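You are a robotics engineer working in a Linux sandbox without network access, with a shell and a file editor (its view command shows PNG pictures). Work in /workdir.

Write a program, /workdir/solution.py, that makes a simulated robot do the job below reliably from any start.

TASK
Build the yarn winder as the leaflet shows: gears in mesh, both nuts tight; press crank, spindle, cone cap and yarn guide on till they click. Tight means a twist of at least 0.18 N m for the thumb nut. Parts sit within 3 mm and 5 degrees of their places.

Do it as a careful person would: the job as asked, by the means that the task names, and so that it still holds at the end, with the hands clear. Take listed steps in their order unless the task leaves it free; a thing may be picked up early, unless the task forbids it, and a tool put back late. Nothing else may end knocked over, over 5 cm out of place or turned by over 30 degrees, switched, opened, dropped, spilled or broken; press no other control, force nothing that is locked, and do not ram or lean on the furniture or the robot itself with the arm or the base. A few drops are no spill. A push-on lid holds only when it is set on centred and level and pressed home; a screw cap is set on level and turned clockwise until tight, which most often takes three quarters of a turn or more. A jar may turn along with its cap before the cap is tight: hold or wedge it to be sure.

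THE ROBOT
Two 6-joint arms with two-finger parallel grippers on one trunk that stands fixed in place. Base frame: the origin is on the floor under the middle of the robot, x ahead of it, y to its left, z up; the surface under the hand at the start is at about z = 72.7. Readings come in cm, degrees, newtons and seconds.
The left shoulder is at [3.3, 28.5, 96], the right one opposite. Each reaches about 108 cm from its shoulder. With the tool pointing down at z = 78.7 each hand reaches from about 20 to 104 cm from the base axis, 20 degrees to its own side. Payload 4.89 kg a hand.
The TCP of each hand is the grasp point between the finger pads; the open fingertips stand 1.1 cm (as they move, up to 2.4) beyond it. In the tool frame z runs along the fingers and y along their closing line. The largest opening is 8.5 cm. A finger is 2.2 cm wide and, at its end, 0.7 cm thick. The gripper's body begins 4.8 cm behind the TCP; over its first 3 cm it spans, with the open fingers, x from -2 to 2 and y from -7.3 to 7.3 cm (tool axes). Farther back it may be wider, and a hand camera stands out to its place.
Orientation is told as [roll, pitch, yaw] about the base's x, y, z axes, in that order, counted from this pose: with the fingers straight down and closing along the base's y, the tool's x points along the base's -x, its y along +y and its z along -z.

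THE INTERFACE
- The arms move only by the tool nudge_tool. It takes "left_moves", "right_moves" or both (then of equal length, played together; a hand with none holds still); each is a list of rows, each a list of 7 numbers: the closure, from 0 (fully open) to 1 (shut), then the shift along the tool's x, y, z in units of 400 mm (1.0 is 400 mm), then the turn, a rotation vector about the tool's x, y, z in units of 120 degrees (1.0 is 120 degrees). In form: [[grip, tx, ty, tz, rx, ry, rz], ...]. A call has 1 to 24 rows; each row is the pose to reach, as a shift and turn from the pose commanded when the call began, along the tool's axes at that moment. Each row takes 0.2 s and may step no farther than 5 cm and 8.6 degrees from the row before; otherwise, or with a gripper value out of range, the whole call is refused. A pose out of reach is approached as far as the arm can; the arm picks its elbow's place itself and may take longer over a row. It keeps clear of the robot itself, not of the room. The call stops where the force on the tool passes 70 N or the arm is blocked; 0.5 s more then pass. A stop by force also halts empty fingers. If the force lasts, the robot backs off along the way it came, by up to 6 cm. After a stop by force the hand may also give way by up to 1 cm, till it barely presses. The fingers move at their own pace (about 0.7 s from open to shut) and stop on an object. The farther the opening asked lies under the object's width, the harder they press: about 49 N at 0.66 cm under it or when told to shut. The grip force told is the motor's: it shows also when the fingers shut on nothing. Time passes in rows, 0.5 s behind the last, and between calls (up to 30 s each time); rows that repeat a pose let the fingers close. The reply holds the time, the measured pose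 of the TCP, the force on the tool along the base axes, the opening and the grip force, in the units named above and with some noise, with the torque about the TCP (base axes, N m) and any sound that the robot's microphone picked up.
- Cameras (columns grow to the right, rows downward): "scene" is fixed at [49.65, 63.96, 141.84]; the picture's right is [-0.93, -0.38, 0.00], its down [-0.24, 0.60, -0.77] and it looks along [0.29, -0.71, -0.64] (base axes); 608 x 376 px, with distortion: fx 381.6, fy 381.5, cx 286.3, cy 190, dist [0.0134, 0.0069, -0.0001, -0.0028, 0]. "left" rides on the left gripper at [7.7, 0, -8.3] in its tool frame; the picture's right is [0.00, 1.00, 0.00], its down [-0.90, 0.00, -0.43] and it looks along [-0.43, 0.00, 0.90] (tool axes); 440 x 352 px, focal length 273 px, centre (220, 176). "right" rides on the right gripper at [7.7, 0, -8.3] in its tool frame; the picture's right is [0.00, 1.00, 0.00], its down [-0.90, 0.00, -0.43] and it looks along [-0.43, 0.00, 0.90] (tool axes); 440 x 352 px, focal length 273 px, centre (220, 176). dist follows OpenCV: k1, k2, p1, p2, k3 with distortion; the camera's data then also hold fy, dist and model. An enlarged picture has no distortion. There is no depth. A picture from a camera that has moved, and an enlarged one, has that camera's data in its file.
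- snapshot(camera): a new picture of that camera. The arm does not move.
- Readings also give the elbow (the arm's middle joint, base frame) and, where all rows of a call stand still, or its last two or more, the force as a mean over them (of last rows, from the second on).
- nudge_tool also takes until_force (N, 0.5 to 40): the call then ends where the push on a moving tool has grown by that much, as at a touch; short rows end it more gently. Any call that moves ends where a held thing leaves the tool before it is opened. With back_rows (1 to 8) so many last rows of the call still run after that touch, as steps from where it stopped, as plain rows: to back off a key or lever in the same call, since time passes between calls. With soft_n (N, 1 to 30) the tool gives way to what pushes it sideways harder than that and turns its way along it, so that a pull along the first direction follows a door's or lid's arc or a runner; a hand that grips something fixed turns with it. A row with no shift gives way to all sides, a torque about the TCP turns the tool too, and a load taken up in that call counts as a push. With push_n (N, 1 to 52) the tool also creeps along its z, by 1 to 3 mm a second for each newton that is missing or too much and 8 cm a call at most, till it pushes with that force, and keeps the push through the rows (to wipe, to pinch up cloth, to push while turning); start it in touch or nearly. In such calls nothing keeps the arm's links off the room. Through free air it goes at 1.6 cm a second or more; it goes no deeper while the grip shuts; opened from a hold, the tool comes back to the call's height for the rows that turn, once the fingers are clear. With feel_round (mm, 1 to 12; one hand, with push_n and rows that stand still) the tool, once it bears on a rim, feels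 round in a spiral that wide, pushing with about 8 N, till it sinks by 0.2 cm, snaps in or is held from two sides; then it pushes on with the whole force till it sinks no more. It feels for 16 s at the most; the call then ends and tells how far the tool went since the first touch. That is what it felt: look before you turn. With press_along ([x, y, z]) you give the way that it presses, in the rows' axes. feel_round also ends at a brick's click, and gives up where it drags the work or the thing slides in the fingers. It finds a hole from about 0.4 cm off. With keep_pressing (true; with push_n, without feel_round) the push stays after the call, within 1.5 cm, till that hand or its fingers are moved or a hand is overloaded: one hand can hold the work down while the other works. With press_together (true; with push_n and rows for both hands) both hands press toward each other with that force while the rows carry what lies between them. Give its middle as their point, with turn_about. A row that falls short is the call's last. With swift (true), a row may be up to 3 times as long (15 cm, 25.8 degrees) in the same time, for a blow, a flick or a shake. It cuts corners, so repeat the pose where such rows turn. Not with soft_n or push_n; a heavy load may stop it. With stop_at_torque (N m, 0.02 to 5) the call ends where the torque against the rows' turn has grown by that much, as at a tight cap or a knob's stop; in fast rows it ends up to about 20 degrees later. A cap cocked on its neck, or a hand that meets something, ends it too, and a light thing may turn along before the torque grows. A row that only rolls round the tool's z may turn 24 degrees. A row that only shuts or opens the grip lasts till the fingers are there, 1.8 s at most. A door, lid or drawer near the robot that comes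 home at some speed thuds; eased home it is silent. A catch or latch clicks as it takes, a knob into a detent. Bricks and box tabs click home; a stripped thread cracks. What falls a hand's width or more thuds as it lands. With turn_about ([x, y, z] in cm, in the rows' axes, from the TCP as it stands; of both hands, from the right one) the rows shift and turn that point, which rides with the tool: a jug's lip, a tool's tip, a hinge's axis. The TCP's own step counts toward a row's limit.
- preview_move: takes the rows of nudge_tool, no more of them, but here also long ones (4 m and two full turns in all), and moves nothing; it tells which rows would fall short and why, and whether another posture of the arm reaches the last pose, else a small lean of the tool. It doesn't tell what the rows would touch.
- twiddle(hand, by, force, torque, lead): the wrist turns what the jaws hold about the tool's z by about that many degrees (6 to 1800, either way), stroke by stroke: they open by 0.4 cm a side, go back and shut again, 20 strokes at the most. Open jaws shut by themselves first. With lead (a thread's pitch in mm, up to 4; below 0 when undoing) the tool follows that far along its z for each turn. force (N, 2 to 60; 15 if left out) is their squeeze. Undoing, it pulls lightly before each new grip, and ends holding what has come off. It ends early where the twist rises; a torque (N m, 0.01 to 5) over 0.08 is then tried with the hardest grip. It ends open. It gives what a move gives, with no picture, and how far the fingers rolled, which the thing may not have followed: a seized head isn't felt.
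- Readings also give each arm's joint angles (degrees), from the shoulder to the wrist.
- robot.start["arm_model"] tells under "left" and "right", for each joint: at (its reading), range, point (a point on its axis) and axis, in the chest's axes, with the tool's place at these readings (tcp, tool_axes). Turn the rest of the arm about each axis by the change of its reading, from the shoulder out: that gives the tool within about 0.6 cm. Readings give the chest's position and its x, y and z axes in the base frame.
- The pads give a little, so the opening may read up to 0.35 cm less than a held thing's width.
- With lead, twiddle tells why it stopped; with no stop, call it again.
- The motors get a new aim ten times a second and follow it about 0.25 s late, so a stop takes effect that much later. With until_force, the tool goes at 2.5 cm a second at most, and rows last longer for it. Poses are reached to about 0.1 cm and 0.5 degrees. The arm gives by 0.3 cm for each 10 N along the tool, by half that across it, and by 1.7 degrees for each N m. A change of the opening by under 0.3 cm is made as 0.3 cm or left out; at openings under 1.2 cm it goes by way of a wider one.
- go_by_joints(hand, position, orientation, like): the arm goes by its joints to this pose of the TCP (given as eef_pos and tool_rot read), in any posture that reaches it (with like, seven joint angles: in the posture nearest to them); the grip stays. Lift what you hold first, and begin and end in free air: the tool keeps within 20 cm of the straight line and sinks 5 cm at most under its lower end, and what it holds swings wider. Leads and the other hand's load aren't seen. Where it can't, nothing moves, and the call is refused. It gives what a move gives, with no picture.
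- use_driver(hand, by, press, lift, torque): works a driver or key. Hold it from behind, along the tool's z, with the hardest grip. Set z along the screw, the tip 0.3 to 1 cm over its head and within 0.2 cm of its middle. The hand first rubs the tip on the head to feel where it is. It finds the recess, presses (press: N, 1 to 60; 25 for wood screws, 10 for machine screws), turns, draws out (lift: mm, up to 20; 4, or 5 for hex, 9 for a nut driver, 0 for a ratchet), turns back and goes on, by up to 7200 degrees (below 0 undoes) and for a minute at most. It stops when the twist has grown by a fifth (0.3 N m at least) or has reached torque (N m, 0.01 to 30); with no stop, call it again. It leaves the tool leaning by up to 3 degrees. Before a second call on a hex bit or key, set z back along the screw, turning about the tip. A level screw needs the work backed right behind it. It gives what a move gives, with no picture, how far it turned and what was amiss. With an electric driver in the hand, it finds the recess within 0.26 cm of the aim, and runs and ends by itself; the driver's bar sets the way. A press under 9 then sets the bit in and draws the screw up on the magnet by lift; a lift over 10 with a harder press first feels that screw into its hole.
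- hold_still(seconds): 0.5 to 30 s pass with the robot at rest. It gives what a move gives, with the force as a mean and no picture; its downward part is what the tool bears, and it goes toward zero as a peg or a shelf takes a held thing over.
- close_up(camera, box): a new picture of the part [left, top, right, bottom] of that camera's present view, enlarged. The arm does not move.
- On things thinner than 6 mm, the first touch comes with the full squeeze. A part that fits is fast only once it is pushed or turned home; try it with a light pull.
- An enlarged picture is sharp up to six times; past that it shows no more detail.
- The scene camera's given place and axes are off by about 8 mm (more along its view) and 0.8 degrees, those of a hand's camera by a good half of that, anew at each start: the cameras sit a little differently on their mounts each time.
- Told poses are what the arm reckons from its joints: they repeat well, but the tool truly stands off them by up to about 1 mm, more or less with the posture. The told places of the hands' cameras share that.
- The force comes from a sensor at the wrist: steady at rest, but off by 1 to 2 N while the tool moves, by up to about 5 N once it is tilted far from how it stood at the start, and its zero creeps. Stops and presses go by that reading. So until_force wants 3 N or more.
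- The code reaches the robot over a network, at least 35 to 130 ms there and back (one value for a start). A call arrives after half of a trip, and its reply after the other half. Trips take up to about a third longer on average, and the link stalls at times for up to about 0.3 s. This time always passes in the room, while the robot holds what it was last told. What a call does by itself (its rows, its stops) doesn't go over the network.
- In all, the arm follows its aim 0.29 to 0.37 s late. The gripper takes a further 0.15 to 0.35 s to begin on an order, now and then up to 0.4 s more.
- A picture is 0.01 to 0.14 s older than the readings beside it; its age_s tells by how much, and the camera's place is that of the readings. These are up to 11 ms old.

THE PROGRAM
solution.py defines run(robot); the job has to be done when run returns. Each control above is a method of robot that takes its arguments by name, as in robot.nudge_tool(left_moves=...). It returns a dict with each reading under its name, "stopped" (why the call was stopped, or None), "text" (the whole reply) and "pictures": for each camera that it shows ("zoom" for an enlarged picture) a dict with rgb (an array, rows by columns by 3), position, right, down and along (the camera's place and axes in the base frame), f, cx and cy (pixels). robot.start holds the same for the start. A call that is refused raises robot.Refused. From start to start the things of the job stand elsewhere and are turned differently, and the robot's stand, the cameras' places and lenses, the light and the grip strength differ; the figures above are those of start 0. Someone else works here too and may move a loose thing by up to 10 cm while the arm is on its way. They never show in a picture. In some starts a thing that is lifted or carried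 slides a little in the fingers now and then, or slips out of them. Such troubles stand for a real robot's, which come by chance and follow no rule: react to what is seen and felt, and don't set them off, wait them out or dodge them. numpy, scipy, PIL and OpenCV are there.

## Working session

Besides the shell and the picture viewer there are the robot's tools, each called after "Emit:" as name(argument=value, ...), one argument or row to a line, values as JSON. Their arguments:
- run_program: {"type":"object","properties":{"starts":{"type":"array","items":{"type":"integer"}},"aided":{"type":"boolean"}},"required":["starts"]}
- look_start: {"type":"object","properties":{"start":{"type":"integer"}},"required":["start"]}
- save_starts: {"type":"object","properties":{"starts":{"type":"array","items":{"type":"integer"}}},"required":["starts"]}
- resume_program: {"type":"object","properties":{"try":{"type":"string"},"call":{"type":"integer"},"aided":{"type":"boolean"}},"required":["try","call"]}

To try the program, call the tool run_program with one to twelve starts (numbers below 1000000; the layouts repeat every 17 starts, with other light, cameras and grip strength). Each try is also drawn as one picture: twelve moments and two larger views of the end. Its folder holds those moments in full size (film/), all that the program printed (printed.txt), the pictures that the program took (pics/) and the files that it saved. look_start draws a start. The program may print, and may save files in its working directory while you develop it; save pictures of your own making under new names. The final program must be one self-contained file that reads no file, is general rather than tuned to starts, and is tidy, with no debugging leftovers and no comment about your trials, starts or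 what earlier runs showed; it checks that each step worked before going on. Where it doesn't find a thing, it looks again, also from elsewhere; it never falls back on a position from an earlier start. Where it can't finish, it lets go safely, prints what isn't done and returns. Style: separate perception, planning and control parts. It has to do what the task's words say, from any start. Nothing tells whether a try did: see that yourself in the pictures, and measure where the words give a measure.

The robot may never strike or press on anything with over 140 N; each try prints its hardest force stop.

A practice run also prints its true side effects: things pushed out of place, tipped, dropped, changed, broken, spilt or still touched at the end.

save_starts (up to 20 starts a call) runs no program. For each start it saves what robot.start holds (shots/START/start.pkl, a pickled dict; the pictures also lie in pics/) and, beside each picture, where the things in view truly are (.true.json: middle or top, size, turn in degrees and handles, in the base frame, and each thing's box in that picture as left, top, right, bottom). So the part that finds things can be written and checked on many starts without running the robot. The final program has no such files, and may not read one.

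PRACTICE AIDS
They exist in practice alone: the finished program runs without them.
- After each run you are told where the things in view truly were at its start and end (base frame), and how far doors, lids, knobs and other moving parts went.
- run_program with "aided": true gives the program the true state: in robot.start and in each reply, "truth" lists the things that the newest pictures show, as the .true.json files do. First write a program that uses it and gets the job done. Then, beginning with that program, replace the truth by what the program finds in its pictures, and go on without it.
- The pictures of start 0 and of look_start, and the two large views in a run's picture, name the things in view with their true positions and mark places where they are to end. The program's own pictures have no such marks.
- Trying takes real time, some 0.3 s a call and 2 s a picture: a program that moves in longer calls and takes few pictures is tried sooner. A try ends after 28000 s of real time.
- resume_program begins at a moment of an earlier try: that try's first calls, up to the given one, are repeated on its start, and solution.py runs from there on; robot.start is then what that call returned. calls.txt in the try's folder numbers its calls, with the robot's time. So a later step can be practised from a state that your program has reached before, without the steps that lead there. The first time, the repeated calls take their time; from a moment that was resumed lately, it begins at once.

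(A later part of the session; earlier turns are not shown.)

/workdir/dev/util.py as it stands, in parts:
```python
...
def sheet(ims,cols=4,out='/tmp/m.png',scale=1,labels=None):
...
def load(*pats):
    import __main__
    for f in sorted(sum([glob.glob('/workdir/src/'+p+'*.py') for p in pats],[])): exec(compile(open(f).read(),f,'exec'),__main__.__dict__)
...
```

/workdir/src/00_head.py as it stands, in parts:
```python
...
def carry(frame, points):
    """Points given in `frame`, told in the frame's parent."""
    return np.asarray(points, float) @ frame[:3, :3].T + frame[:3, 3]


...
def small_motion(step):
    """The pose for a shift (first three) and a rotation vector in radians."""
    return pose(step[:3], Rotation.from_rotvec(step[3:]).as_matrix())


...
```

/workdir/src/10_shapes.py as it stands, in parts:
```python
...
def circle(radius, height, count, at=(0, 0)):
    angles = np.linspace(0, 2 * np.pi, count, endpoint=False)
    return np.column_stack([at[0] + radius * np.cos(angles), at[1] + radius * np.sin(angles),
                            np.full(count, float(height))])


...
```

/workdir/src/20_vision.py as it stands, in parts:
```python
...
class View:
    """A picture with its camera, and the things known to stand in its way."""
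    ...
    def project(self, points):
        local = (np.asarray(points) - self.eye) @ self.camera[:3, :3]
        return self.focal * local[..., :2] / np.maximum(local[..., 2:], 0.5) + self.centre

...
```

```bash
cd /workdir && cat dev/arm0.py dev/exp0.py dev/util.py dev/mont.py lay.py; cat dev/geom.py
```

```text
import pickle,time
class Arm:
    def __init__(s,robot,side):
        s.robot,s.side=robot,side;s.take(robot.start);s.g=0
    def take(s,r):
        s.r=r;s.tool=pose(r[s.side+'_eef_pos'],Rotation.from_euler('xyz',r[s.side+'_tool_rot'],degrees=True).as_matrix()@np.diag([-1.,1,-1]))
        s.F=np.array(r[s.side+'_wrist_force']);s.M=np.array(r[s.side+'_moment']);s.open=r[s.side+'_opening']
        return r
    def rows(s,P,**kw):
        rows=[]
        for T in P:
            m=motion_of(inverse(s.tool)@T);rows.append([float(x) for x in(s.g,*(m[:3]/40),*(np.degrees(m[3:])/120))])
        r=s.take(s.robot.nudge_tool(**{s.side+'_moves':rows},**kw))
        return r
    def extra(s):
        return [l for l in s.r['text'].split('\n') if not l.startswith(('left_','right_','chest','time_s','left joints','right joints'))]
    def say(s,tag=''):
        print(tag,s.r['time_s'],s.tool[:3,3].round(2),s.r[s.side+'_tool_rot'],'F',s.F,'M',s.M,'op',s.open,s.r[s.side+'_grasp_force'],[x[:70] if 'row' in x[:18] else x for x in s.extra()])
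    def go(s,T,step=4,hold=0,**kw):
        assert reachable(s.side,T,.2),posture(s.side,T)
        while True:
            A=s.tool;r0,r1=posture(s.side,A)[1],posture(s.side,T)[1]
            n=max(1,int(np.ceil(length(T[:3,3]-A[:3,3])/step)))
            while True:
                P=[tool_pose(s.side,A[:3,3]+(T[:3,3]-A[:3,3])*t,unit(A[:3,2]*(1-t)+T[:3,2]*t),r0+(r1-r0)*t) for t in np.linspace(0,1,n+1)]
                if max(np.degrees(length(motion_of(inverse(a)@b)[3:])) for a,b in zip(P,P[1:]))<8.3:break
                n+=1
            P=P[1:]+P[-1:]*hold
            r=s.rows(P[:24],**kw)
            if False: pass
            if len(P)<=24 or r['stopped']:return r
    def grip(s,g):
        s.g=g;return s.rows([s.tool])
SHOTS=[]
def zoom(arm,P,span,tag):
    v=carry(inverse(arm.tool@CAMERA_MOUNT),P)
    u=v[:2]/v[2]*273.4+[220,176];w=min(219,max(37,span/v[2]*273.4/2));h=w*.8
    u=np.clip(u,[w,h],[440-w,352-h])
    r=arm.robot.close_up(camera=arm.side,box=[float(x) for x in(u[0]-w,u[1]-h,u[0]+w,u[1]+h)])
    SHOTS.append(dict(tag=tag,side=arm.side,pic=r['pictures']['zoom'],tool=arm.tool.copy(),open=arm.open,truth=r.get('truth'),q=arm.r[arm.side+'_joint angles']))
    return r
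def viewpose(P,R,d,ang=20):
    a=np.radians(ang);dirn=R@np.array([-np.sin(a),0,np.cos(a)])
    return pose(np.array(P)-d*dirn-R@CAMERA_MOUNT[:3,3],R)
def dump(): pickle.dump(SHOTS,open('shots.pkl','wb'))
np.set_printoptions(suppress=True,precision=3,linewidth=150)
CAL={'left':small_motion(np.r_[0.223,-0.077,-0.042,np.radians([-0.365,-0.336,0.084])]),'right':small_motion(np.r_[-0.045,-0.136,-0.134,np.radians([0.224,0.011,-0.02])])}
B=pose([71.668,-3.24,73.0],turn(Z,-93.16))
def look(A,P,span,tag=''):
    r=zoom(A,P,span,tag);return View(r['pictures']['zoom'],CAL[A.side],[(hand_shape(A.open),A.tool)])
def settle(A,T,verbose=False):
    A.go(T,hold=1)
    for i in range(2):
        e=motion_of(inverse(T)@A.tool)
        if length(e[:3])<.07:break
        A.rows([T,T])
def save(v,sh,F,name):
    im=v.rgb.copy()
    for x,y in v.outline(sh,F)[1].round().astype(int):im[y,x]=(0,255,255)
    cv2.imwrite(name+'.png',im[...,::-1])
def pick(A,n,F,h,w,yaw,lean=0):
    sh=SH[n];R=downward(yaw,lean)
    T=pose(carry(F,[0,0,h])-fingertip(w)*R[:,2],R)
    A.g=max(0,1-(w+2)/8.5)
    A.go(pose(np.r_[A.tool[:2,3],max(A.tool[2,3],88)],A.tool[:3,:3]))
    A.go(pose(np.r_[T[:2,3],max(88,T[2,3]+10)],R),hold=1)
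    v=look(A,carry(F,sh.corners.mean(0)),1.5*np.ptp(sh.corners,axis=0).max()+2,n)
    sp=(1,1,.01,.1,.1,3)
    f=fit_edges(sh,slide_into_place(sh,F,[v],.3,sp),[v],.1,sp);print(n,'table',f.support,motion_of(inverse(F)@f.frame));F=f.frame
    T=pose(carry(F,[0,0,h])-fingertip(w)*R[:,2],R)
    settle(A,shifted(T,2*Z));settle(A,T,True);G=inverse(A.tool)@F
    A.grip(1-(w-.6)/8.5);A.say('grip')
    A.go(shifted(T,2*Z),step=.5);A.say('lift');A.go(shifted(T,11*Z),hold=1)
    return inhand(A,n,G)
def inhand(A,n,G):
    sh=SH[n];F=A.tool@G
    v=look(A,carry(F,sh.corners.mean(0)),1.3*np.ptp(sh.corners,axis=0).max()+1,'hand '+n)
    sp=(.15,.15,.08,1,1,4)
    f=fit_edges(sh,slide_into_place(sh,F,[v],.3,sp),[v],.1,sp);G2=inverse(A.tool)@f.frame
    print(n,'hand',f.support,G2[:3,3],G2[:3,3]-G[:3,3],np.degrees(G2[:2,2]),np.degrees(motion_of(inverse(G)@G2)[5]));save(v,sh,f.frame,'hand_%s_%d'%(n,A.r['time_s']))
    return G2
def insert(A,n,G,goal,entry,force=8,release=True):
    T=goal@inverse(G)
    A.go(pose(np.r_[T[:2,3],A.tool[2,3]],T[:3,:3]))
    settle(A,shifted(T,(entry+.4)*Z),True);A.say('over')
    for dz in (entry-.6,-.3):
        r=A.go(shifted(A.tool,(T[2,3]+dz-A.tool[2,3])*Z),step=.2,until_force=force);A.say('down');print('   left',A.tool[:3,3]-T[:3,3])
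        if r['stopped']:break
    if release:
        A.grip(1-(A.open+1.2)/8.5);A.go(shifted(A.tool,8*Z),hold=1)
        v=look(A,carry(goal,[0,0,1]),14,'done '+n);save(v,SH[n],goal,'done_%s_%d'%(n,A.r['time_s']))
def at(x,z,yaw):return pose(carry(B,[x,0,z]),turn(Z,yaw))
def spin(G,yaw): return bearing((downward(yaw)@G[:3,:3])[:,0])
def near(y,want,per):return y+wrap(want-y,per)
def up(x,y,yaw,z=73.02):return pose([x,y,z],turn(Z,yaw))

def tr(A,n):
    r=A.robot.snapshot(camera=A.side);print('   TRUTH',[(t['centre'],t['yaw'],t['tilt'],{k:v for k,v in t.items() if k not in('name','centre','size','yaw','tilt','box','foot_top_z')}) for t in r['truth'] if t['name']==n])
def nuth(L,x):
    F=at(x,5.3,0);v=look(L,carry(F,[0,0,1]),6);sh=SH['thumb nut'];sp=(.03,.03,.5,.1,.1,.1)
    f=fit_edges(sh,slide_into_place(sh,F,[v],.6,sp),[v],.1,sp,F);print('   nut',f.support,carry(inverse(B),f.frame[:3,3]))
def stroke(L,T,a0,a1,op,st=23,dz=0,**kw):
    rows=[];A=L.tool
    def add(g,a,z):
        m=motion_of(inverse(T@pose(axes=turn(Z,a0)))@T@pose([0,0,z],turn(Z,a)));rows.append([g,0,0,z/40,0,0,(a-a0)/120])
    n=int(np.ceil((a1-a0)/st));gc=1-op/8.5;go=1-3.5/8.5
    for a in np.linspace(a0,a1,n+1):add(gc,a,0)
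    n=int(np.ceil((a1-a0)/23))
    for a in np.linspace(a1,a0,n+1):add(go,a,dz)
    return L.take(L.robot.nudge_tool(**{L.side+'_moves':[[float(x) for x in r] for r in rows]},**kw))

CRANK=np.array([[0.661475, -0.097169, 0.743646, 57.928586], [0.735565, -0.109338, -0.668573, 14.845198], [0.146273, 0.989244, -0.00085, 74.612508], [0.0, 0.0, 0.0, 1.0]])

def press(A,n,G,goal,entry,maxf=45):
    T=goal@inverse(G)
    z=max(A.tool[2,3],T[2,3]+entry+2)
    A.go(pose(np.r_[A.tool[:2,3],z],A.tool[:3,:3]))
    A.go(pose(np.r_[T[:2,3],z],T[:3,:3]))
    settle(A,shifted(T,(entry+.4)*Z));A.g=1
    r=A.go(shifted(A.tool,(T[2,3]-.8-A.tool[2,3])*Z),step=.2,until_force=4);A.say('touch');print('   left',A.tool[:3,3]-T[:3,3])
    for i in range(16):
        r=A.rows([shifted(A.tool,-.2*Z)]);print('   p',A.tool[:3,3]-T[:3,3],A.F,A.M,A.extra(),r.get('sound'))
        if A.F[2]>maxf or r['stopped'] or 'snap' in r['text']:print([k for k in r if not k.startswith(('left','right'))]);break
    A.go(shifted(A.tool,A.F[2]*.03*Z),step=.5);A.say('relax');tr(A,n)
    A.grip(1-(A.open+1.5)/8.5);A.go(A.tool@pose([0,0,-8]),hold=1)
    v=look(A,carry(goal,[0,0,2]),14,'done '+n);save(v,SH[n],goal,'done_%s_%d'%(n,A.r['time_s']));tr(A,n)
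import pickle,numpy as np,cv2,sys,glob,time
sys.path.insert(0,"/workdir")
import os
if os.path.exists("/tmp/m.png"): os.remove("/tmp/m.png")
np.set_printoptions(suppress=True,linewidth=170,precision=3)
def sheet(ims,cols=4,out='/tmp/m.png',scale=1,labels=None):
    ims=[cv2.resize(np.ascontiguousarray(i),None,fx=scale,fy=scale,interpolation=cv2.INTER_AREA if scale<1 else cv2.INTER_LINEAR) for i in ims]
    ims=[np.dstack([i]*3) if i.ndim==2 else i for i in ims]
    h=max(i.shape[0] for i in ims);w=max(i.shape[1] for i in ims)
    W=np.zeros((h*((len(ims)+cols-1)//cols),w*min(cols,len(ims)),3),np.uint8)
    for k,i in enumerate(ims):
        i=i.astype(np.uint8).copy()
        if labels is not None:cv2.putText(i,str(labels[k]),(2,12),0,.45,(255,0,255),1)
        W[h*(k//cols):h*(k//cols)+i.shape[0],w*(k%cols):w*(k%cols)+i.shape[1]]=i
    cv2.imwrite(out,W[...,::-1])
def load(*pats):
    import __main__
    for f in sorted(sum([glob.glob('/workdir/src/'+p+'*.py') for p in pats],[])): exec(compile(open(f).read(),f,'exec'),__main__.__dict__)
def draw(view,shape,frame,k=1,im=None,col=(0,255,255)):
    im=cv2.resize(view.rgb,None,fx=k,fy=k,interpolation=cv2.INTER_CUBIC) if im is None else im
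    for p in view.outline(shape,frame)[1]:
        x,y=((p+.5)*k-.5).round().astype(int);im[y:y+2,x:x+2]=col
    return im
import sys
from PIL import Image, ImageDraw
def mont(files,out,cols=4,rot=False,scale=1):
    ims=[Image.open(f).convert('RGB') for f in files]
    if rot: ims=[i.rotate(180) for i in ims]
    if scale!=1: ims=[i.resize((int(i.width*scale),int(i.height*scale)),Image.LANCZOS) for i in ims]
    w=max(i.width for i in ims);h=max(i.height for i in ims)
    W=Image.new('RGB',(w*min(cols,len(ims)),h*((len(ims)+cols-1)//cols)))
    for k,i in enumerate(ims):
        ImageDraw.Draw(i).text((2,2),files[k].split('/')[-1],fill=(255,0,255))
        W.paste(i,(w*(k%cols),h*(k//cols)))
    W.save(out)
if __name__=='__main__':
    a=sys.argv[1:];cols=4;rot=False;sc=1
    while a[0].startswith('-'):
        o=a.pop(0)
        if o=='-r':rot=True
        if o=='-c':cols=int(a.pop(0))
        if o=='-s':sc=float(a.pop(0))
    mont(a,'/tmp/m.png',cols,rot,sc)
import json,pickle,numpy as np
from PIL import Image
def truth(s):
    d={}
    for c in ('scene','left','right'):
        for t in json.load(open(f'shots/{s}/pics/000_{c}.true.json'))['things']:
            d[(t['name'],tuple(t['centre']))]=t
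    return list(d.values())
if __name__=='__main__':
  names={}
  for s in range(17):
    T=truth(s)
    b=[t for t in T if t['name']=='bridge plate'][0]
    a=np.radians(b['yaw']);R=np.array([[np.cos(a),np.sin(a)],[-np.sin(a),np.cos(a)]])
    for t in [t for t in T if 'size' in t]:
        l=R@(np.array(t['centre'][:2])-b['centre'][:2])+[0,11.5]
        names.setdefault(t['name'],[]).append((s,t['centre'],np.round(l,1).tolist(),t['size'],t['yaw'],t['tilt'],round(t['foot_top_z'][0]-b['foot_top_z'][0]+1.2,1)))
    st=pickle.load(open(f'shots/{s}/start.pkl','rb'))
    print(s,st['left_eef_pos'],st['right_eef_pos'],st['chest position'],st['pictures']['scene']['position'],st['pictures']['left']['f'],st['pictures']['right']['f'],st['pictures']['left']['rgb'].shape)
  for n,v in names.items():
    print(n, v[0][3], len(v))
    if len(v)<10: continue
    for x in v: print('   ',x[0],x[1],x[2],x[3] if x[3]!=v[0][3] else '',*x[4:])
  ims=[Image.open(f'shots/{s}/pics/000_scene.png') for s in range(17)]
  for k in range(2):
    W=Image.new('RGB',(608*3,376*3))
    for i,im in enumerate(ims[k*9:k*9+9]): W.paste(im,(608*(i%3),376*(i//3)))
    W.save(f'/tmp/sc{k}.png')
exec(open('dev/util.py').read());load('0','10','2')
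from scipy.optimize import least_squares
import json
S=pickle.load(open('runs/006_start7/shots.pkl','rb'))
P=pickle.load(open('/tmp/P.pkl','rb'))
G="Shape(0.15).lathe([(root,0),(root,h)],None,smooth=(0,1)).lathe([(r,h),(r,H-c),(r2,H)],None,smooth=(1,)).teeth(%d,[(root,w0),(mid,w1),(tip,w2)],h,None).ring(b,H)"
def post(x,t):return f".lathe([(r,D),(r,{t}-.15),(r2,{t})],None,({x},0),smooth=(0,1))"
M={
'base':("Shape(0.12).box([-L,-W,lo],[L,W,D],None)"+''.join(post(*a) for a in[('x0','t0'),('x1','6.6'),('x2','t2'),('x3','6.6'),('x4','t0')])+".ring(s,D,(x5,0))",dict(L=13.8,W=5.5,lo=.8,D=2.4,r=.4,r2=.28,x0=-11.4,x1=-5.9,x2=-.1,x3=3.6,x4=7.8,x5=11.7,s=.56,t0=6.4,t2=5.5)),
'plate':("Shape(0.15).box([-L,-W,0],[L,W,h],None)"+''.join(f".ring({r},h,({x},0)).ring({r},0,({x},0))" for r,x in[('a','x0'),('b','x1'),('c','x2'),('b','x3'),('a','x4')]),dict(L=11.1,W=2,h=.8,a=.45,b=1.2,c=.45,x0=-9.6,x1=-4.1,x2=1.7,x3=5.4,x4=9.6)),
'large gear':(G%30,dict(root=3.2,h=1.2,r=1.05,H=5.3,c=.2,r2=.88,w0=.17,mid=3.48,w1=.15,tip=3.72,w2=.06,b=.44)),
'small gear':(G%12,dict(root=1.18,h=1.2,r=1.05,H=5.3,c=.2,r2=.88,w0=.17,mid=1.46,w1=.15,tip=1.7,w2=.06,b=.44)),
'idler gear':(G%18,dict(root=1.98,h=1.2,r=1.08,H=1.7,c=.2,r2=.95,w0=.17,mid=2.26,w1=.15,tip=2.5,w2=.06,b=.44)),
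'spacer sleeve':("Shape(0.1).lathe([(r0,0),(r,c),(r,H-c),(r2,H)],None,smooth=(1,)).ring(b,H)",dict(r0=.83,r=.88,c=.08,H=1.8,r2=.83,b=.43)),
'thumb nut':("Shape(0.12).lathe([(r2,h),(r,h+c),(r,H-c),(r2,H)],None,smooth=(1,2)).ring(b,H)",dict(r2=1.34,r=1.42,h=.4,c=.1,H=1.4,b=.42)),
'cone cap':("Shape(0.1).lathe([(r,0),(r,H-c),(r2,H)],None,smooth=(1,))",dict(r=1.1,c=.3,H=1.6,r2=1.)),
'yarn cone':("Shape().lathe([(r,0),(r2,H)],None).ring(b,H)",dict(r=2.2,r2=1.35,H=6.8,b=.52)),
'cone spindle':("Shape().lathe([(a,0),(a,h)],None).lathe([(R,h),(R,h2)],None).lathe([(r,h2),(r,H-c),(r2,H)],None,smooth=(1,))",dict(a=1.6,h=1.6,R=2.8,h2=2.2,r=.47,c=.2,r2=.37,H=10.2)),
'crank':("Shape().lathe([(r2,0),(r,.1),(r,h-.1),(r3,h)],None,smooth=(1,2)).ring(b,0).box([-L,-w,z0],[-1.4,w,z1],None).lathe([(k0,z1),(k,z2),(k,z3),(k1,H)],None,(-x,0),smooth=(1,2))",dict(r2=1.55,r3=1.55,r=1.6,h=1.9,b=1.05,L=5.4,w=.7,z0=.1,z1=.9,k0=.6,k=.95,z2=1.5,z3=3.5,k1=.6,H=4.2,x=4.55)),
'yarn guide':("Shape().lathe([(r,1.2),(r,z1),(r2,z2)],None,smooth=(1,)).lathe([(w,z2),(w,11.3)],None,smooth=(0,1))",dict(r=.9,z1=7.6,r2=.5,z2=8.2,w=.15)),
}
R=turn(Z,48)@turn(Y,-8)@turn(X,90);best=None
mk=lambda n,**k:eval(M[n][0],{**globals(),**M[n][1],**k})
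for s in S:s['v']=View(s['pic'],None,[(hand_shape(s['open']),s['tool'])])
sh=mk('crank')
for yaw in (48,228):
  for sg in(90,-90):
    R=turn(Z,yaw)@turn(Y,-8)@turn(X,sg);F=pose([58.2,12,74.3]-R@[-1.95,0,2.1],R);v=S[15]['v']
    f=fit_edges(sh,slide_into_place(sh,F,[v],1),[v])
    if best is None or f.support>best[0]:best=(f.support,F)
P['crank']=best[1]
for n,per in(('large gear',12),('small gear',30)):
    v=[s['v'] for s in S if s['tag']==n][1];sh=mk(n)
    res=[(fit_edges(sh,slide_into_place(sh,P[n]@pose(axes=turn(Z,a)),[v],1),[v],.1,(1,1,1,1,1,3)).support,a) for a in np.arange(0,per,per/6)];print(n,res)
    P[n]=P[n]@pose(axes=turn(Z,max(res)[1]))
C={'left':np.eye(4),'right':np.eye(4)}
def score(sh,L):
    t=[]
    for s in L:
        v=s['v'];own,px,nn=v.outline(sh,s['f'].frame)
        if len(own)<5:continue
        g=np.linalg.norm(v.sample((px+nn*.8)[None])-v.sample((px-nn*.8)[None]),axis=2)[0];t.append(g/(g+25))
    return np.concatenate(t).mean()
for it in range(5):
    for n in M:
        sh=mk(n)
        for s in S:
            if s['tag']!=n:continue
            v=s['v'];v.camera=v.told@C[s['side']]
            F=slide_into_place(sh,P[n],[v],1) if it==0 else P[n]
            s['f']=fit_edges(sh,F,[v],.15,(.3,.3,.3,*[2 if n=='crank' or it==0 else .5]*2,3));s['M']=inverse(v.camera)@s['f'].frame
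            cov=np.linalg.inv(s['f'].information+np.eye(6)*1e-2)+np.diag([.02**2]*3+[np.radians(.03)**2]*3)
            ray=unit(carry(inverse(s['f'].frame),v.eye));cov[:3,:3]+=np.outer(ray,ray)*(.3 if it<3 else .1)**2
            s['W']=np.linalg.cholesky(np.linalg.inv(cov)).T
    for side in C:
        L=[s for s in S if s['side']==side and 'M' in s];N=sorted({s['tag'] for s in L})
        def res(x,raw=False):
            c=C[side]@small_motion(x[:6]);B={n:P[n]@small_motion(x[6+6*i:12+6*i]) for i,n in enumerate(N)}
            if raw:return c,B
            return np.concatenate([s['W']@motion_of(inverse(s['v'].told@c@s['M'])@B[s['tag']]) for s in L])
        o=least_squares(res,np.zeros(6+6*len(N)),loss='soft_l1',max_nfev=15);C[side],B=res(o.x,True);P.update(B)
        m=motion_of(C[side]);print(it,side,m[:3],np.degrees(m[3:]),np.sqrt(np.mean(o.fun**2)))
    for n in M:
        L=[s for s in S if s['tag']==n];sh=mk(n);E=[]
        for s in L:
            v=s['v'];v.camera=v.told@C[s['side']]
            f=fit_edges(sh,P[n],[v],.1,(.04,.04,.04,.03,.03,.03));d=f.frame[:3,3]-P[n][:3,3];ray=unit(v.rays([220,176]));d-=ray*(d@ray)
            f.frame=shifted(P[n],d);s['f']=f;E.append(length(d))
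        if it:
          for k,x in M[n][1].items():
            c=x+np.linspace(-1,1,13)*([0,.24,.09,.06,.03][it])*(2 if n=='base' and it==1 else 1)*(.3 if abs(x)<.35 else 1)
            M[n][1][k]=round(float(c[np.argmax([score(mk(n,**{k:y}),L) for y in c])]),3)
        if it>=3:print(n,P[n][:3,3],round(angle_between(P[n][:3,2],Z),2),round(bearing(P[n][:3,0]),2),'rms',np.sqrt(np.mean(np.square(E))).round(3),'sup',np.mean([s['f'].support for s in L]).round(2),M[n][1] if it==4 else '')
pickle.dump((C,P,M),open('dev/cal7.pkl','wb'))
```

```bash
cd /workdir && ls runs/011_start7 runs/011_start7/pics | head -80; sed -n '/^def run/,$p' solution.py; cat runs/011_start7/printed.txt | cut -c1-260 | head -120
```

```text
runs/011_start7:
calls.txt
done_cone cap_613.png
done_yarn cone_576.png
done_yarn guide_664.png
film
film.png
guide_side.png
hand_cone cap_592.png
hand_yarn cone_556.png
hand_yarn guide_629.png
pics
printed.txt
shots.pkl
solution.py

runs/011_start7/pics:
384_right.json
384_right.png
389_zoom.json
389_zoom.png
396_zoom.json
396_zoom.png
407_zoom.json
407_zoom.png
408_right.json
408_right.png
412_zoom.json
412_zoom.png
421_zoom.json
421_zoom.png
436_right.json
436_right.png
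439_zoom.json
439_zoom.png
440_right.json
440_right.png
450_zoom.json
450_zoom.png
454_zoom.json
454_zoom.png
455_zoom.json
455_zoom.png
479_right.json
479_right.png
482_zoom.json
482_zoom.png
483_right.json
483_right.png
489_zoom.json
489_zoom.png
492_zoom.json
492_zoom.png
494_zoom.json
494_zoom.png
496_zoom.json
496_zoom.png
500_zoom.json
500_zoom.png
502_zoom.json
502_zoom.png
504_zoom.json
504_zoom.png
def run(robot):
  try:
    L=Arm(robot,'left');R=Arm(robot,'right');by=-93.16;t0=time.time()
    R.g=.5;R.go(shifted(R.tool,4*Z));R.go(pose([60,-40,97],downward(0)))
    G=pick(R,'yarn cone',up(59.61,-40.56,0),4.8,3.35,0)
    R.go(pose([60,-35,100],downward(0)))
    insert(R,'yarn cone',G,at(SMALL_AXLE,9.0,spin(G,0)),8,5);tr(R,'yarn cone')
    R.go(pose([70,-35,98],downward(0)))
    G=pick(R,'cone cap',up(74.25,-42.45,0),.3,2.2,0)
    R.go(pose([70,-42,95],downward(0)))
    press(R,'cone cap',G,at(SMALL_AXLE,16,spin(G,0)),1.0)
    R.go(pose([76,-40,98],downward(0)))
    F=up(80.86,-36.82,by,73.38);Rt=downward(by+180,28);T=pose(carry(F,[0,0,6])-1.3*Rt[:,2],Rt);R.g=.5
    R.go(T@pose([0,0,-12]));R.go(T@pose([0,0,-2]));settle(R,T);G=inverse(R.tool)@F;R.grip(1);R.say('grip')
    R.go(shifted(T,.5*Z),step=.2);R.say('pull');R.go(shifted(T,2*Z),step=.3);R.go(shifted(T,7*Z));G=inhand(R,'yarn guide',G)
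    goal=at(GUIDE_SOCKET,1.2,by);R.go(shifted(goal@inverse(G),6*Z))
    P=carry(R.tool@G,[0,0,5]);L.go(pose([50,20,95],downward(-30,30)));L.go(viewpose(P,downward(-20,50),24,20));v=look(L,P,17);save(v,SH['yarn guide'],R.tool@G,'guide_side');v=look(L,R.tool[:3,3]+8*Z,40,'handside')
    L.go(pose([45,30,100],downward(0)))
    press(R,'yarn guide',G,goal,1.2)
    R.go(pose([62,-28,100],downward(0)));R.go(pose([55,-25,90],downward(0)))
    L.go(pose([55,5,103],downward(-90,64)))
    for yaw in (0,90,-90):
        R.go(pose([55,-25,90],downward(yaw)))
        for g in ((0,) if yaw==0 else (0,.6,1)):
            R.grip(g);look(L,[55,-25,100],40,'handside');SHOTS[-1]['other']=R.tool.copy()
  finally: dump()
yarn cone table 0.7814375413453082 [ 0.05   0.032  0.01  -0.001  0.001  0.093]
grip 553.3 [ 59.68 -40.49  80.03] [-0.1, 0.0, 0.0] F [-0.2  0.6  1.1] M [-0.08 -0.04  0.02] op 3.31 31.3 []
lift 555.0 [ 59.68 -40.55  82.04] [0.2, 0.3, 0.0] F [-0.7  0.5 -0.2] M [-0.1  -0.11  0.01] op 3.31 31.1 []
yarn cone hand 0.7307966470551527 [-0.034 -0.058  6.953] [-0.044 -0.033 -0.046] [0.241 0.327] -0.47848939771339577
over 562.7 [71.49 -6.81 97.35] [0.2, 0.1, 0.4] F [-0.7 -0.3  0.4] M [ 0.03 -0.13  0.02] op 2.81 0.0 []
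down 564.4 [71.54 -6.76 96.36] [0.2, 0.1, 0.4] F [-0.1  1.2  0.9] M [-0.18 -0.02  0.03] op 2.81 0.0 []
   left [0.076 0.066 7.406]
down 573.6 [71.51 -6.76 88.65] [0.2, 0.1, 0.4] F [-0.7  0.4  0.8] M [-0.07 -0.11  0.02] op 2.81 0.0 []
   left [ 0.046  0.066 -0.304]
   TRUTH [([59.9, -35.8, 76.4], 153.0, 0, {})]
cone cap table 0.8400256621592718 [-0.01   0.005 -0.002 -0.    -0.002  0.001]
grip 589.1 [ 74.2  -42.47  75.66] [-0.1, 0.2, -0.1] F [-0.4  0.4  0.6] M [-0.07 -0.08  0.03] op 2.2 40.8 []
lift 590.9 [ 74.27 -42.46  77.63] [-0.1, 0.2, -0.1] F [-0.2  0.4 -0.1] M [-0.08 -0.04  0.01] op 2.2 39.7 []
cone cap hand 0.7730266312097881 [-0.269 -0.026  2.868] [-0.22  -0.056  0.236] [ 2.199 -0.546] -0.174976833338438
touch 603.7 [71.36 -6.74 91.72] [-0.8, 1.8, 0.3] F [-0.4  0.7  1.5] M [-0.11 -0.12  0.03] op 2.12 38.9 ['stopped in row 11 (right hand): the force on the tool changed by as mu']
   left [ 0.05   0.051 -0.156]
   p [ 0.07   0.001 -0.166] [0.1 0.8 4.5] [-0.1  -0.13  0.04] [] None
   p [ 0.11   0.021 -0.186] [0.9 0.9 8.1] [-0.14 -0.1   0.03] [] None
   p [ 0.19   0.021 -0.196] [ 0.2  0.3 11.8] [-0.1  -0.13  0.02] [] None
   p [ 0.17   0.021 -0.206] [ 0.4  0.3 13.6] [-0.11 -0.16  0.02] [] None
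   p [ 0.17   0.021 -0.216] [ 0.2 -0.1 17.7] [-0.07 -0.11  0.03] [] None
   p [ 0.2    0.021 -0.336] [ 0.5 -0.5 19.6] [-0.07 -0.19  0.02] ['heard: snap'] None
['stopped', 'text', 'time_s', 'chest position', 'chest axes', 'heard', 'truth', 'pictures']
relax 610.2 [71.51 -6.78 91.55] [-0.7, 1.8, 0.3] F [ 0.9 -0.1 10. ] M [ 0.   -0.26  0.02] op 2.12 38.8 []
   TRUTH [([71.5, -6.8, 89.7], 135.0, 2, {})]
   TRUTH [([71.5, -6.8, 89.7], 135.0, 0, {})]
grip 625.5 [ 80.81 -37.48  80.55] [-0.4, -28.0, 86.8] F [0.8 0.9 1.4] M [-0.22  0.08  0.08] op 1.8 41.9 []
pull 626.8 [ 80.89 -37.4   80.95] [0.2, -27.8, 86.9] F [0.2 0.5 0.2] M [-0.11  0.05  0.04] op 1.8 41.5 []
yarn guide hand 0.7368216201439253 [3.144 0.047 6.495] [ 0.363  0.015 -0.124] [-26.817  -0.297] -4.03794304234604
touch 645.6 [ 71.11 -15.28  82.42] [0.1, -27.8, 90.4] F [0.3 0.8 0.8] M [-0.15  0.02  0.06] op 1.8 41.8 ['stopped in row 6 (right hand): the force on the tool changed by as muc']
   left [0.079 0.003 1.009]
   p [ 0.069 -0.007  1.009] [-0.8  0.7  5. ] [-0.13  0.08  0.06] [] None
   p [ 0.079 -0.017  0.999] [-1.8  0.9  9.7] [-0.1   0.14  0.07] [] None
   p [ 0.079 -0.037  0.999] [-2.8  0.6 13.7] [0.02 0.21 0.08] [] None
   p [ 0.079 -0.007  1.009] [-3.9 -1.8 18.2] [-0.16  0.21  0.06] [] None
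   p [ 0.089 -0.077  1.029] [-5.   0.3 22.9] [-0.01  0.29  0.08] [] None
   p [ 0.089 -0.047  1.029] [-5.7 -1.5 27. ] [-0.1   0.34  0.09] [] None
   p [ 0.109 -0.047  1.009] [-6.2 -0.6 31. ] [-0.11  0.37  0.1 ] [] None
   p [ 0.099 -0.007  0.759] [-6.6 -0.9 30.6] [0.1  0.33 0.08] [] None
   p [ 0.109 -0.047  0.639] [-7.3  0.  31.5] [0.08 0.43 0.1 ] [] None
   p [ 0.109 -0.057  0.409] [-6.1  0.2 30.8] [-0.04  0.31  0.09] [] None
   p [ 0.119 -0.047  0.129] [-5.4  0.1 30.6] [-0.07  0.28  0.1 ] [] None
   p [ 0.099 -0.017 -0.031] [-6.7 -1.1 31.3] [0.   0.29 0.09] [] None
   p [ 0.089 -0.037 -0.041] [-7.2 -0.5 35.4] [0.06 0.34 0.1 ] [] None
   p [ 0.109 -0.017 -0.111] [-7.7 -0.7 38.5] [0.1  0.41 0.11] [] None
   p [ 0.169 -0.067 -0.801] [-4.1 -2.3 28.6] [-0.1   0.28  0.08] [] None
   p [ 0.179 -0.087 -0.811] [-3.7 -1.8 31.1] [-0.01  0.37  0.12] [] None
relax 661.5 [ 71.19 -15.32  80.61] [-0.5, -27.7, 90.7] F [ 0.6 -1.5 11.5] M [-0.23  0.02  0.05] op 1.77 42.1 []
   TRUTH [([71.3, -14.7, 82.1], -80.0, 1, {})]
   TRUTH [([69.9, -24.6, 73.9], -4.0, 90, {})]
```

```bash
cd /workdir && python dev/mont.py -c 3 runs/011_start7/guide_side.png runs/011_start7/hand_*.png runs/011_start7/done_*.png
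```

```text
(no output)
```

View /tmp/m.png

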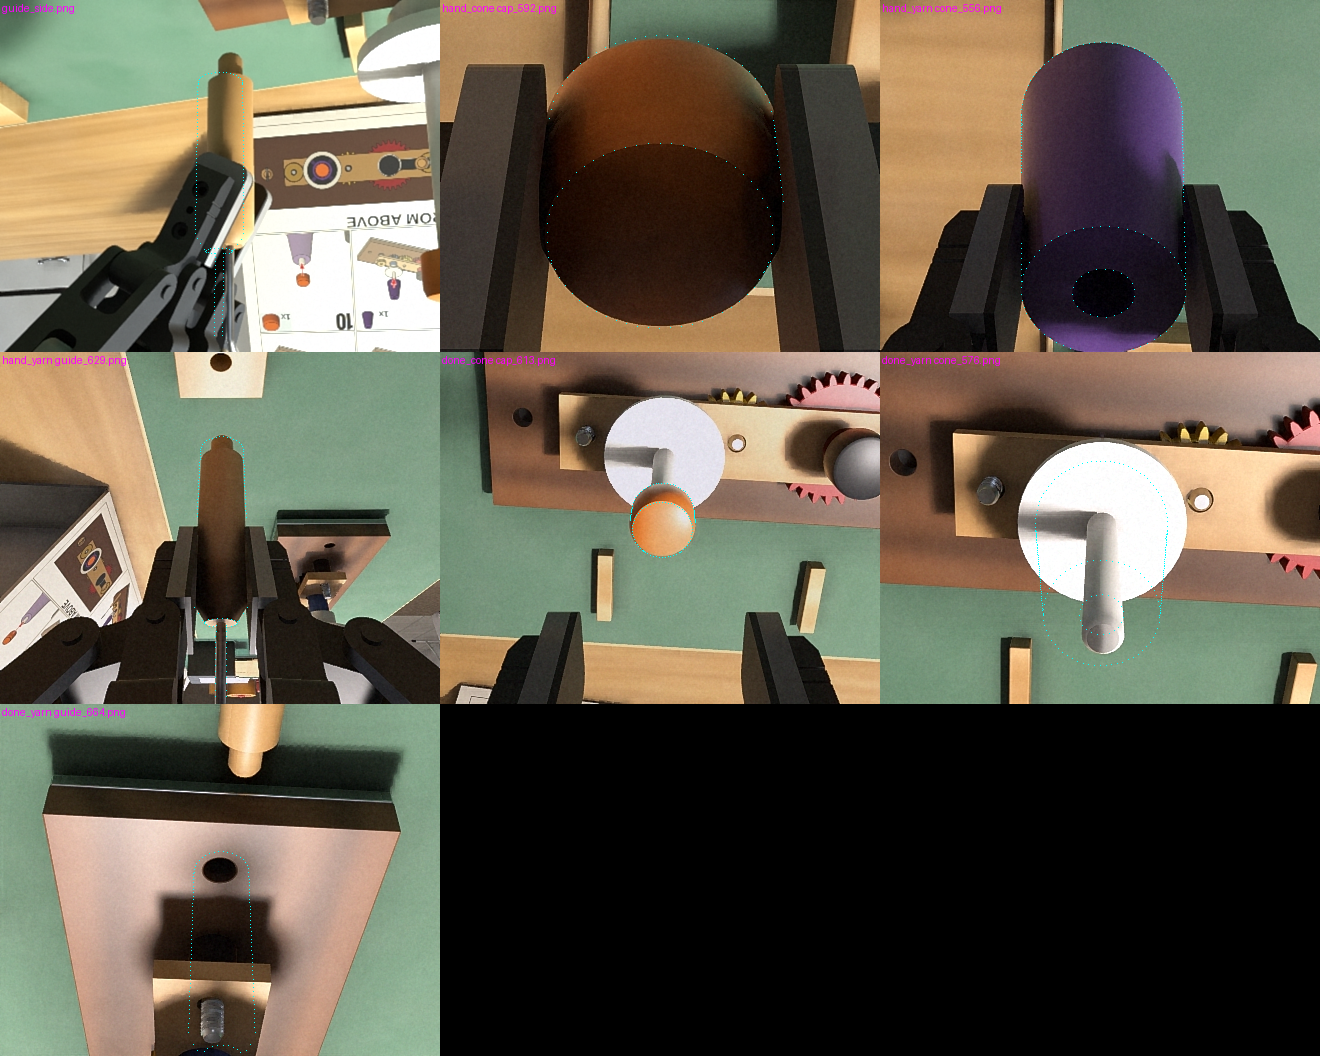

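```bash
cd /workdir && cat > /tmp/a.py <<'E'
exec(open('dev/util.py').read());load('0','1','2')
S=pickle.load(open('runs/011_start7/shots.pkl','rb'))
print([(i,s['tag'],s['open']) for i,s in enumerate(S)])
CAL={'left':small_motion(np.r_[0.223,-0.077,-0.042,np.radians([-0.365,-0.336,0.084])]),'right':small_motion(np.r_[-0.045,-0.136,-0.134,np.radians([0.224,0.011,-0.02])])}
ims=[]
for s in S:
    if 'other' in s:
        v=View(s['pic'],CAL[s['side']]);T=s['other']
        im=cv2.resize(v.rgb,None,fx=2,fy=2,interpolation=cv2.INTER_CUBIC)
        im=(255*(im/255.)**.6).astype(np.uint8)
        ax=0 if abs(T[0,0])>.5 else 1
        for a in range(-12,13,2):
            for z in range(-30,4,2):
                p=np.zeros(3);p[ax]=a;p[2]=z
                u=((v.project(carry(T,p))+.5)*2).astype(int)
                cv2.circle(im,tuple(int(x) for x in u),2 if (a%10==0 and z%10==0) else 1,(255,0,0) if a==0 or z%10==0 else (0,255,255),-1)
        ims.append(im[::-1,::-1][:,150:730])
sheet([ims[i] for i in (0,1,2,3,4,6)],3)
E
python /tmp/a.py
```

```text
[(0, 'yarn cone', 5.37), (1, 'hand yarn cone', 3.31), (2, 'done yarn cone', 4.0), (3, 'cone cap', 4.29), (4, 'hand cone cap', 2.2), (5, 'done cone cap', 3.65), (6, 'hand yarn guide', 1.8), (7, '', 8.53), (8, 'handside', 8.53), (9, 'done yarn guide', 3.25), (10, 'handside', 8.53), (11, 'handside', 8.53), (12, 'handside', 8.53), (13, 'handside', 8.53), (14, 'handside', 8.53), (15, 'handside', 8.53), (16, 'handside', 8.53)]
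```

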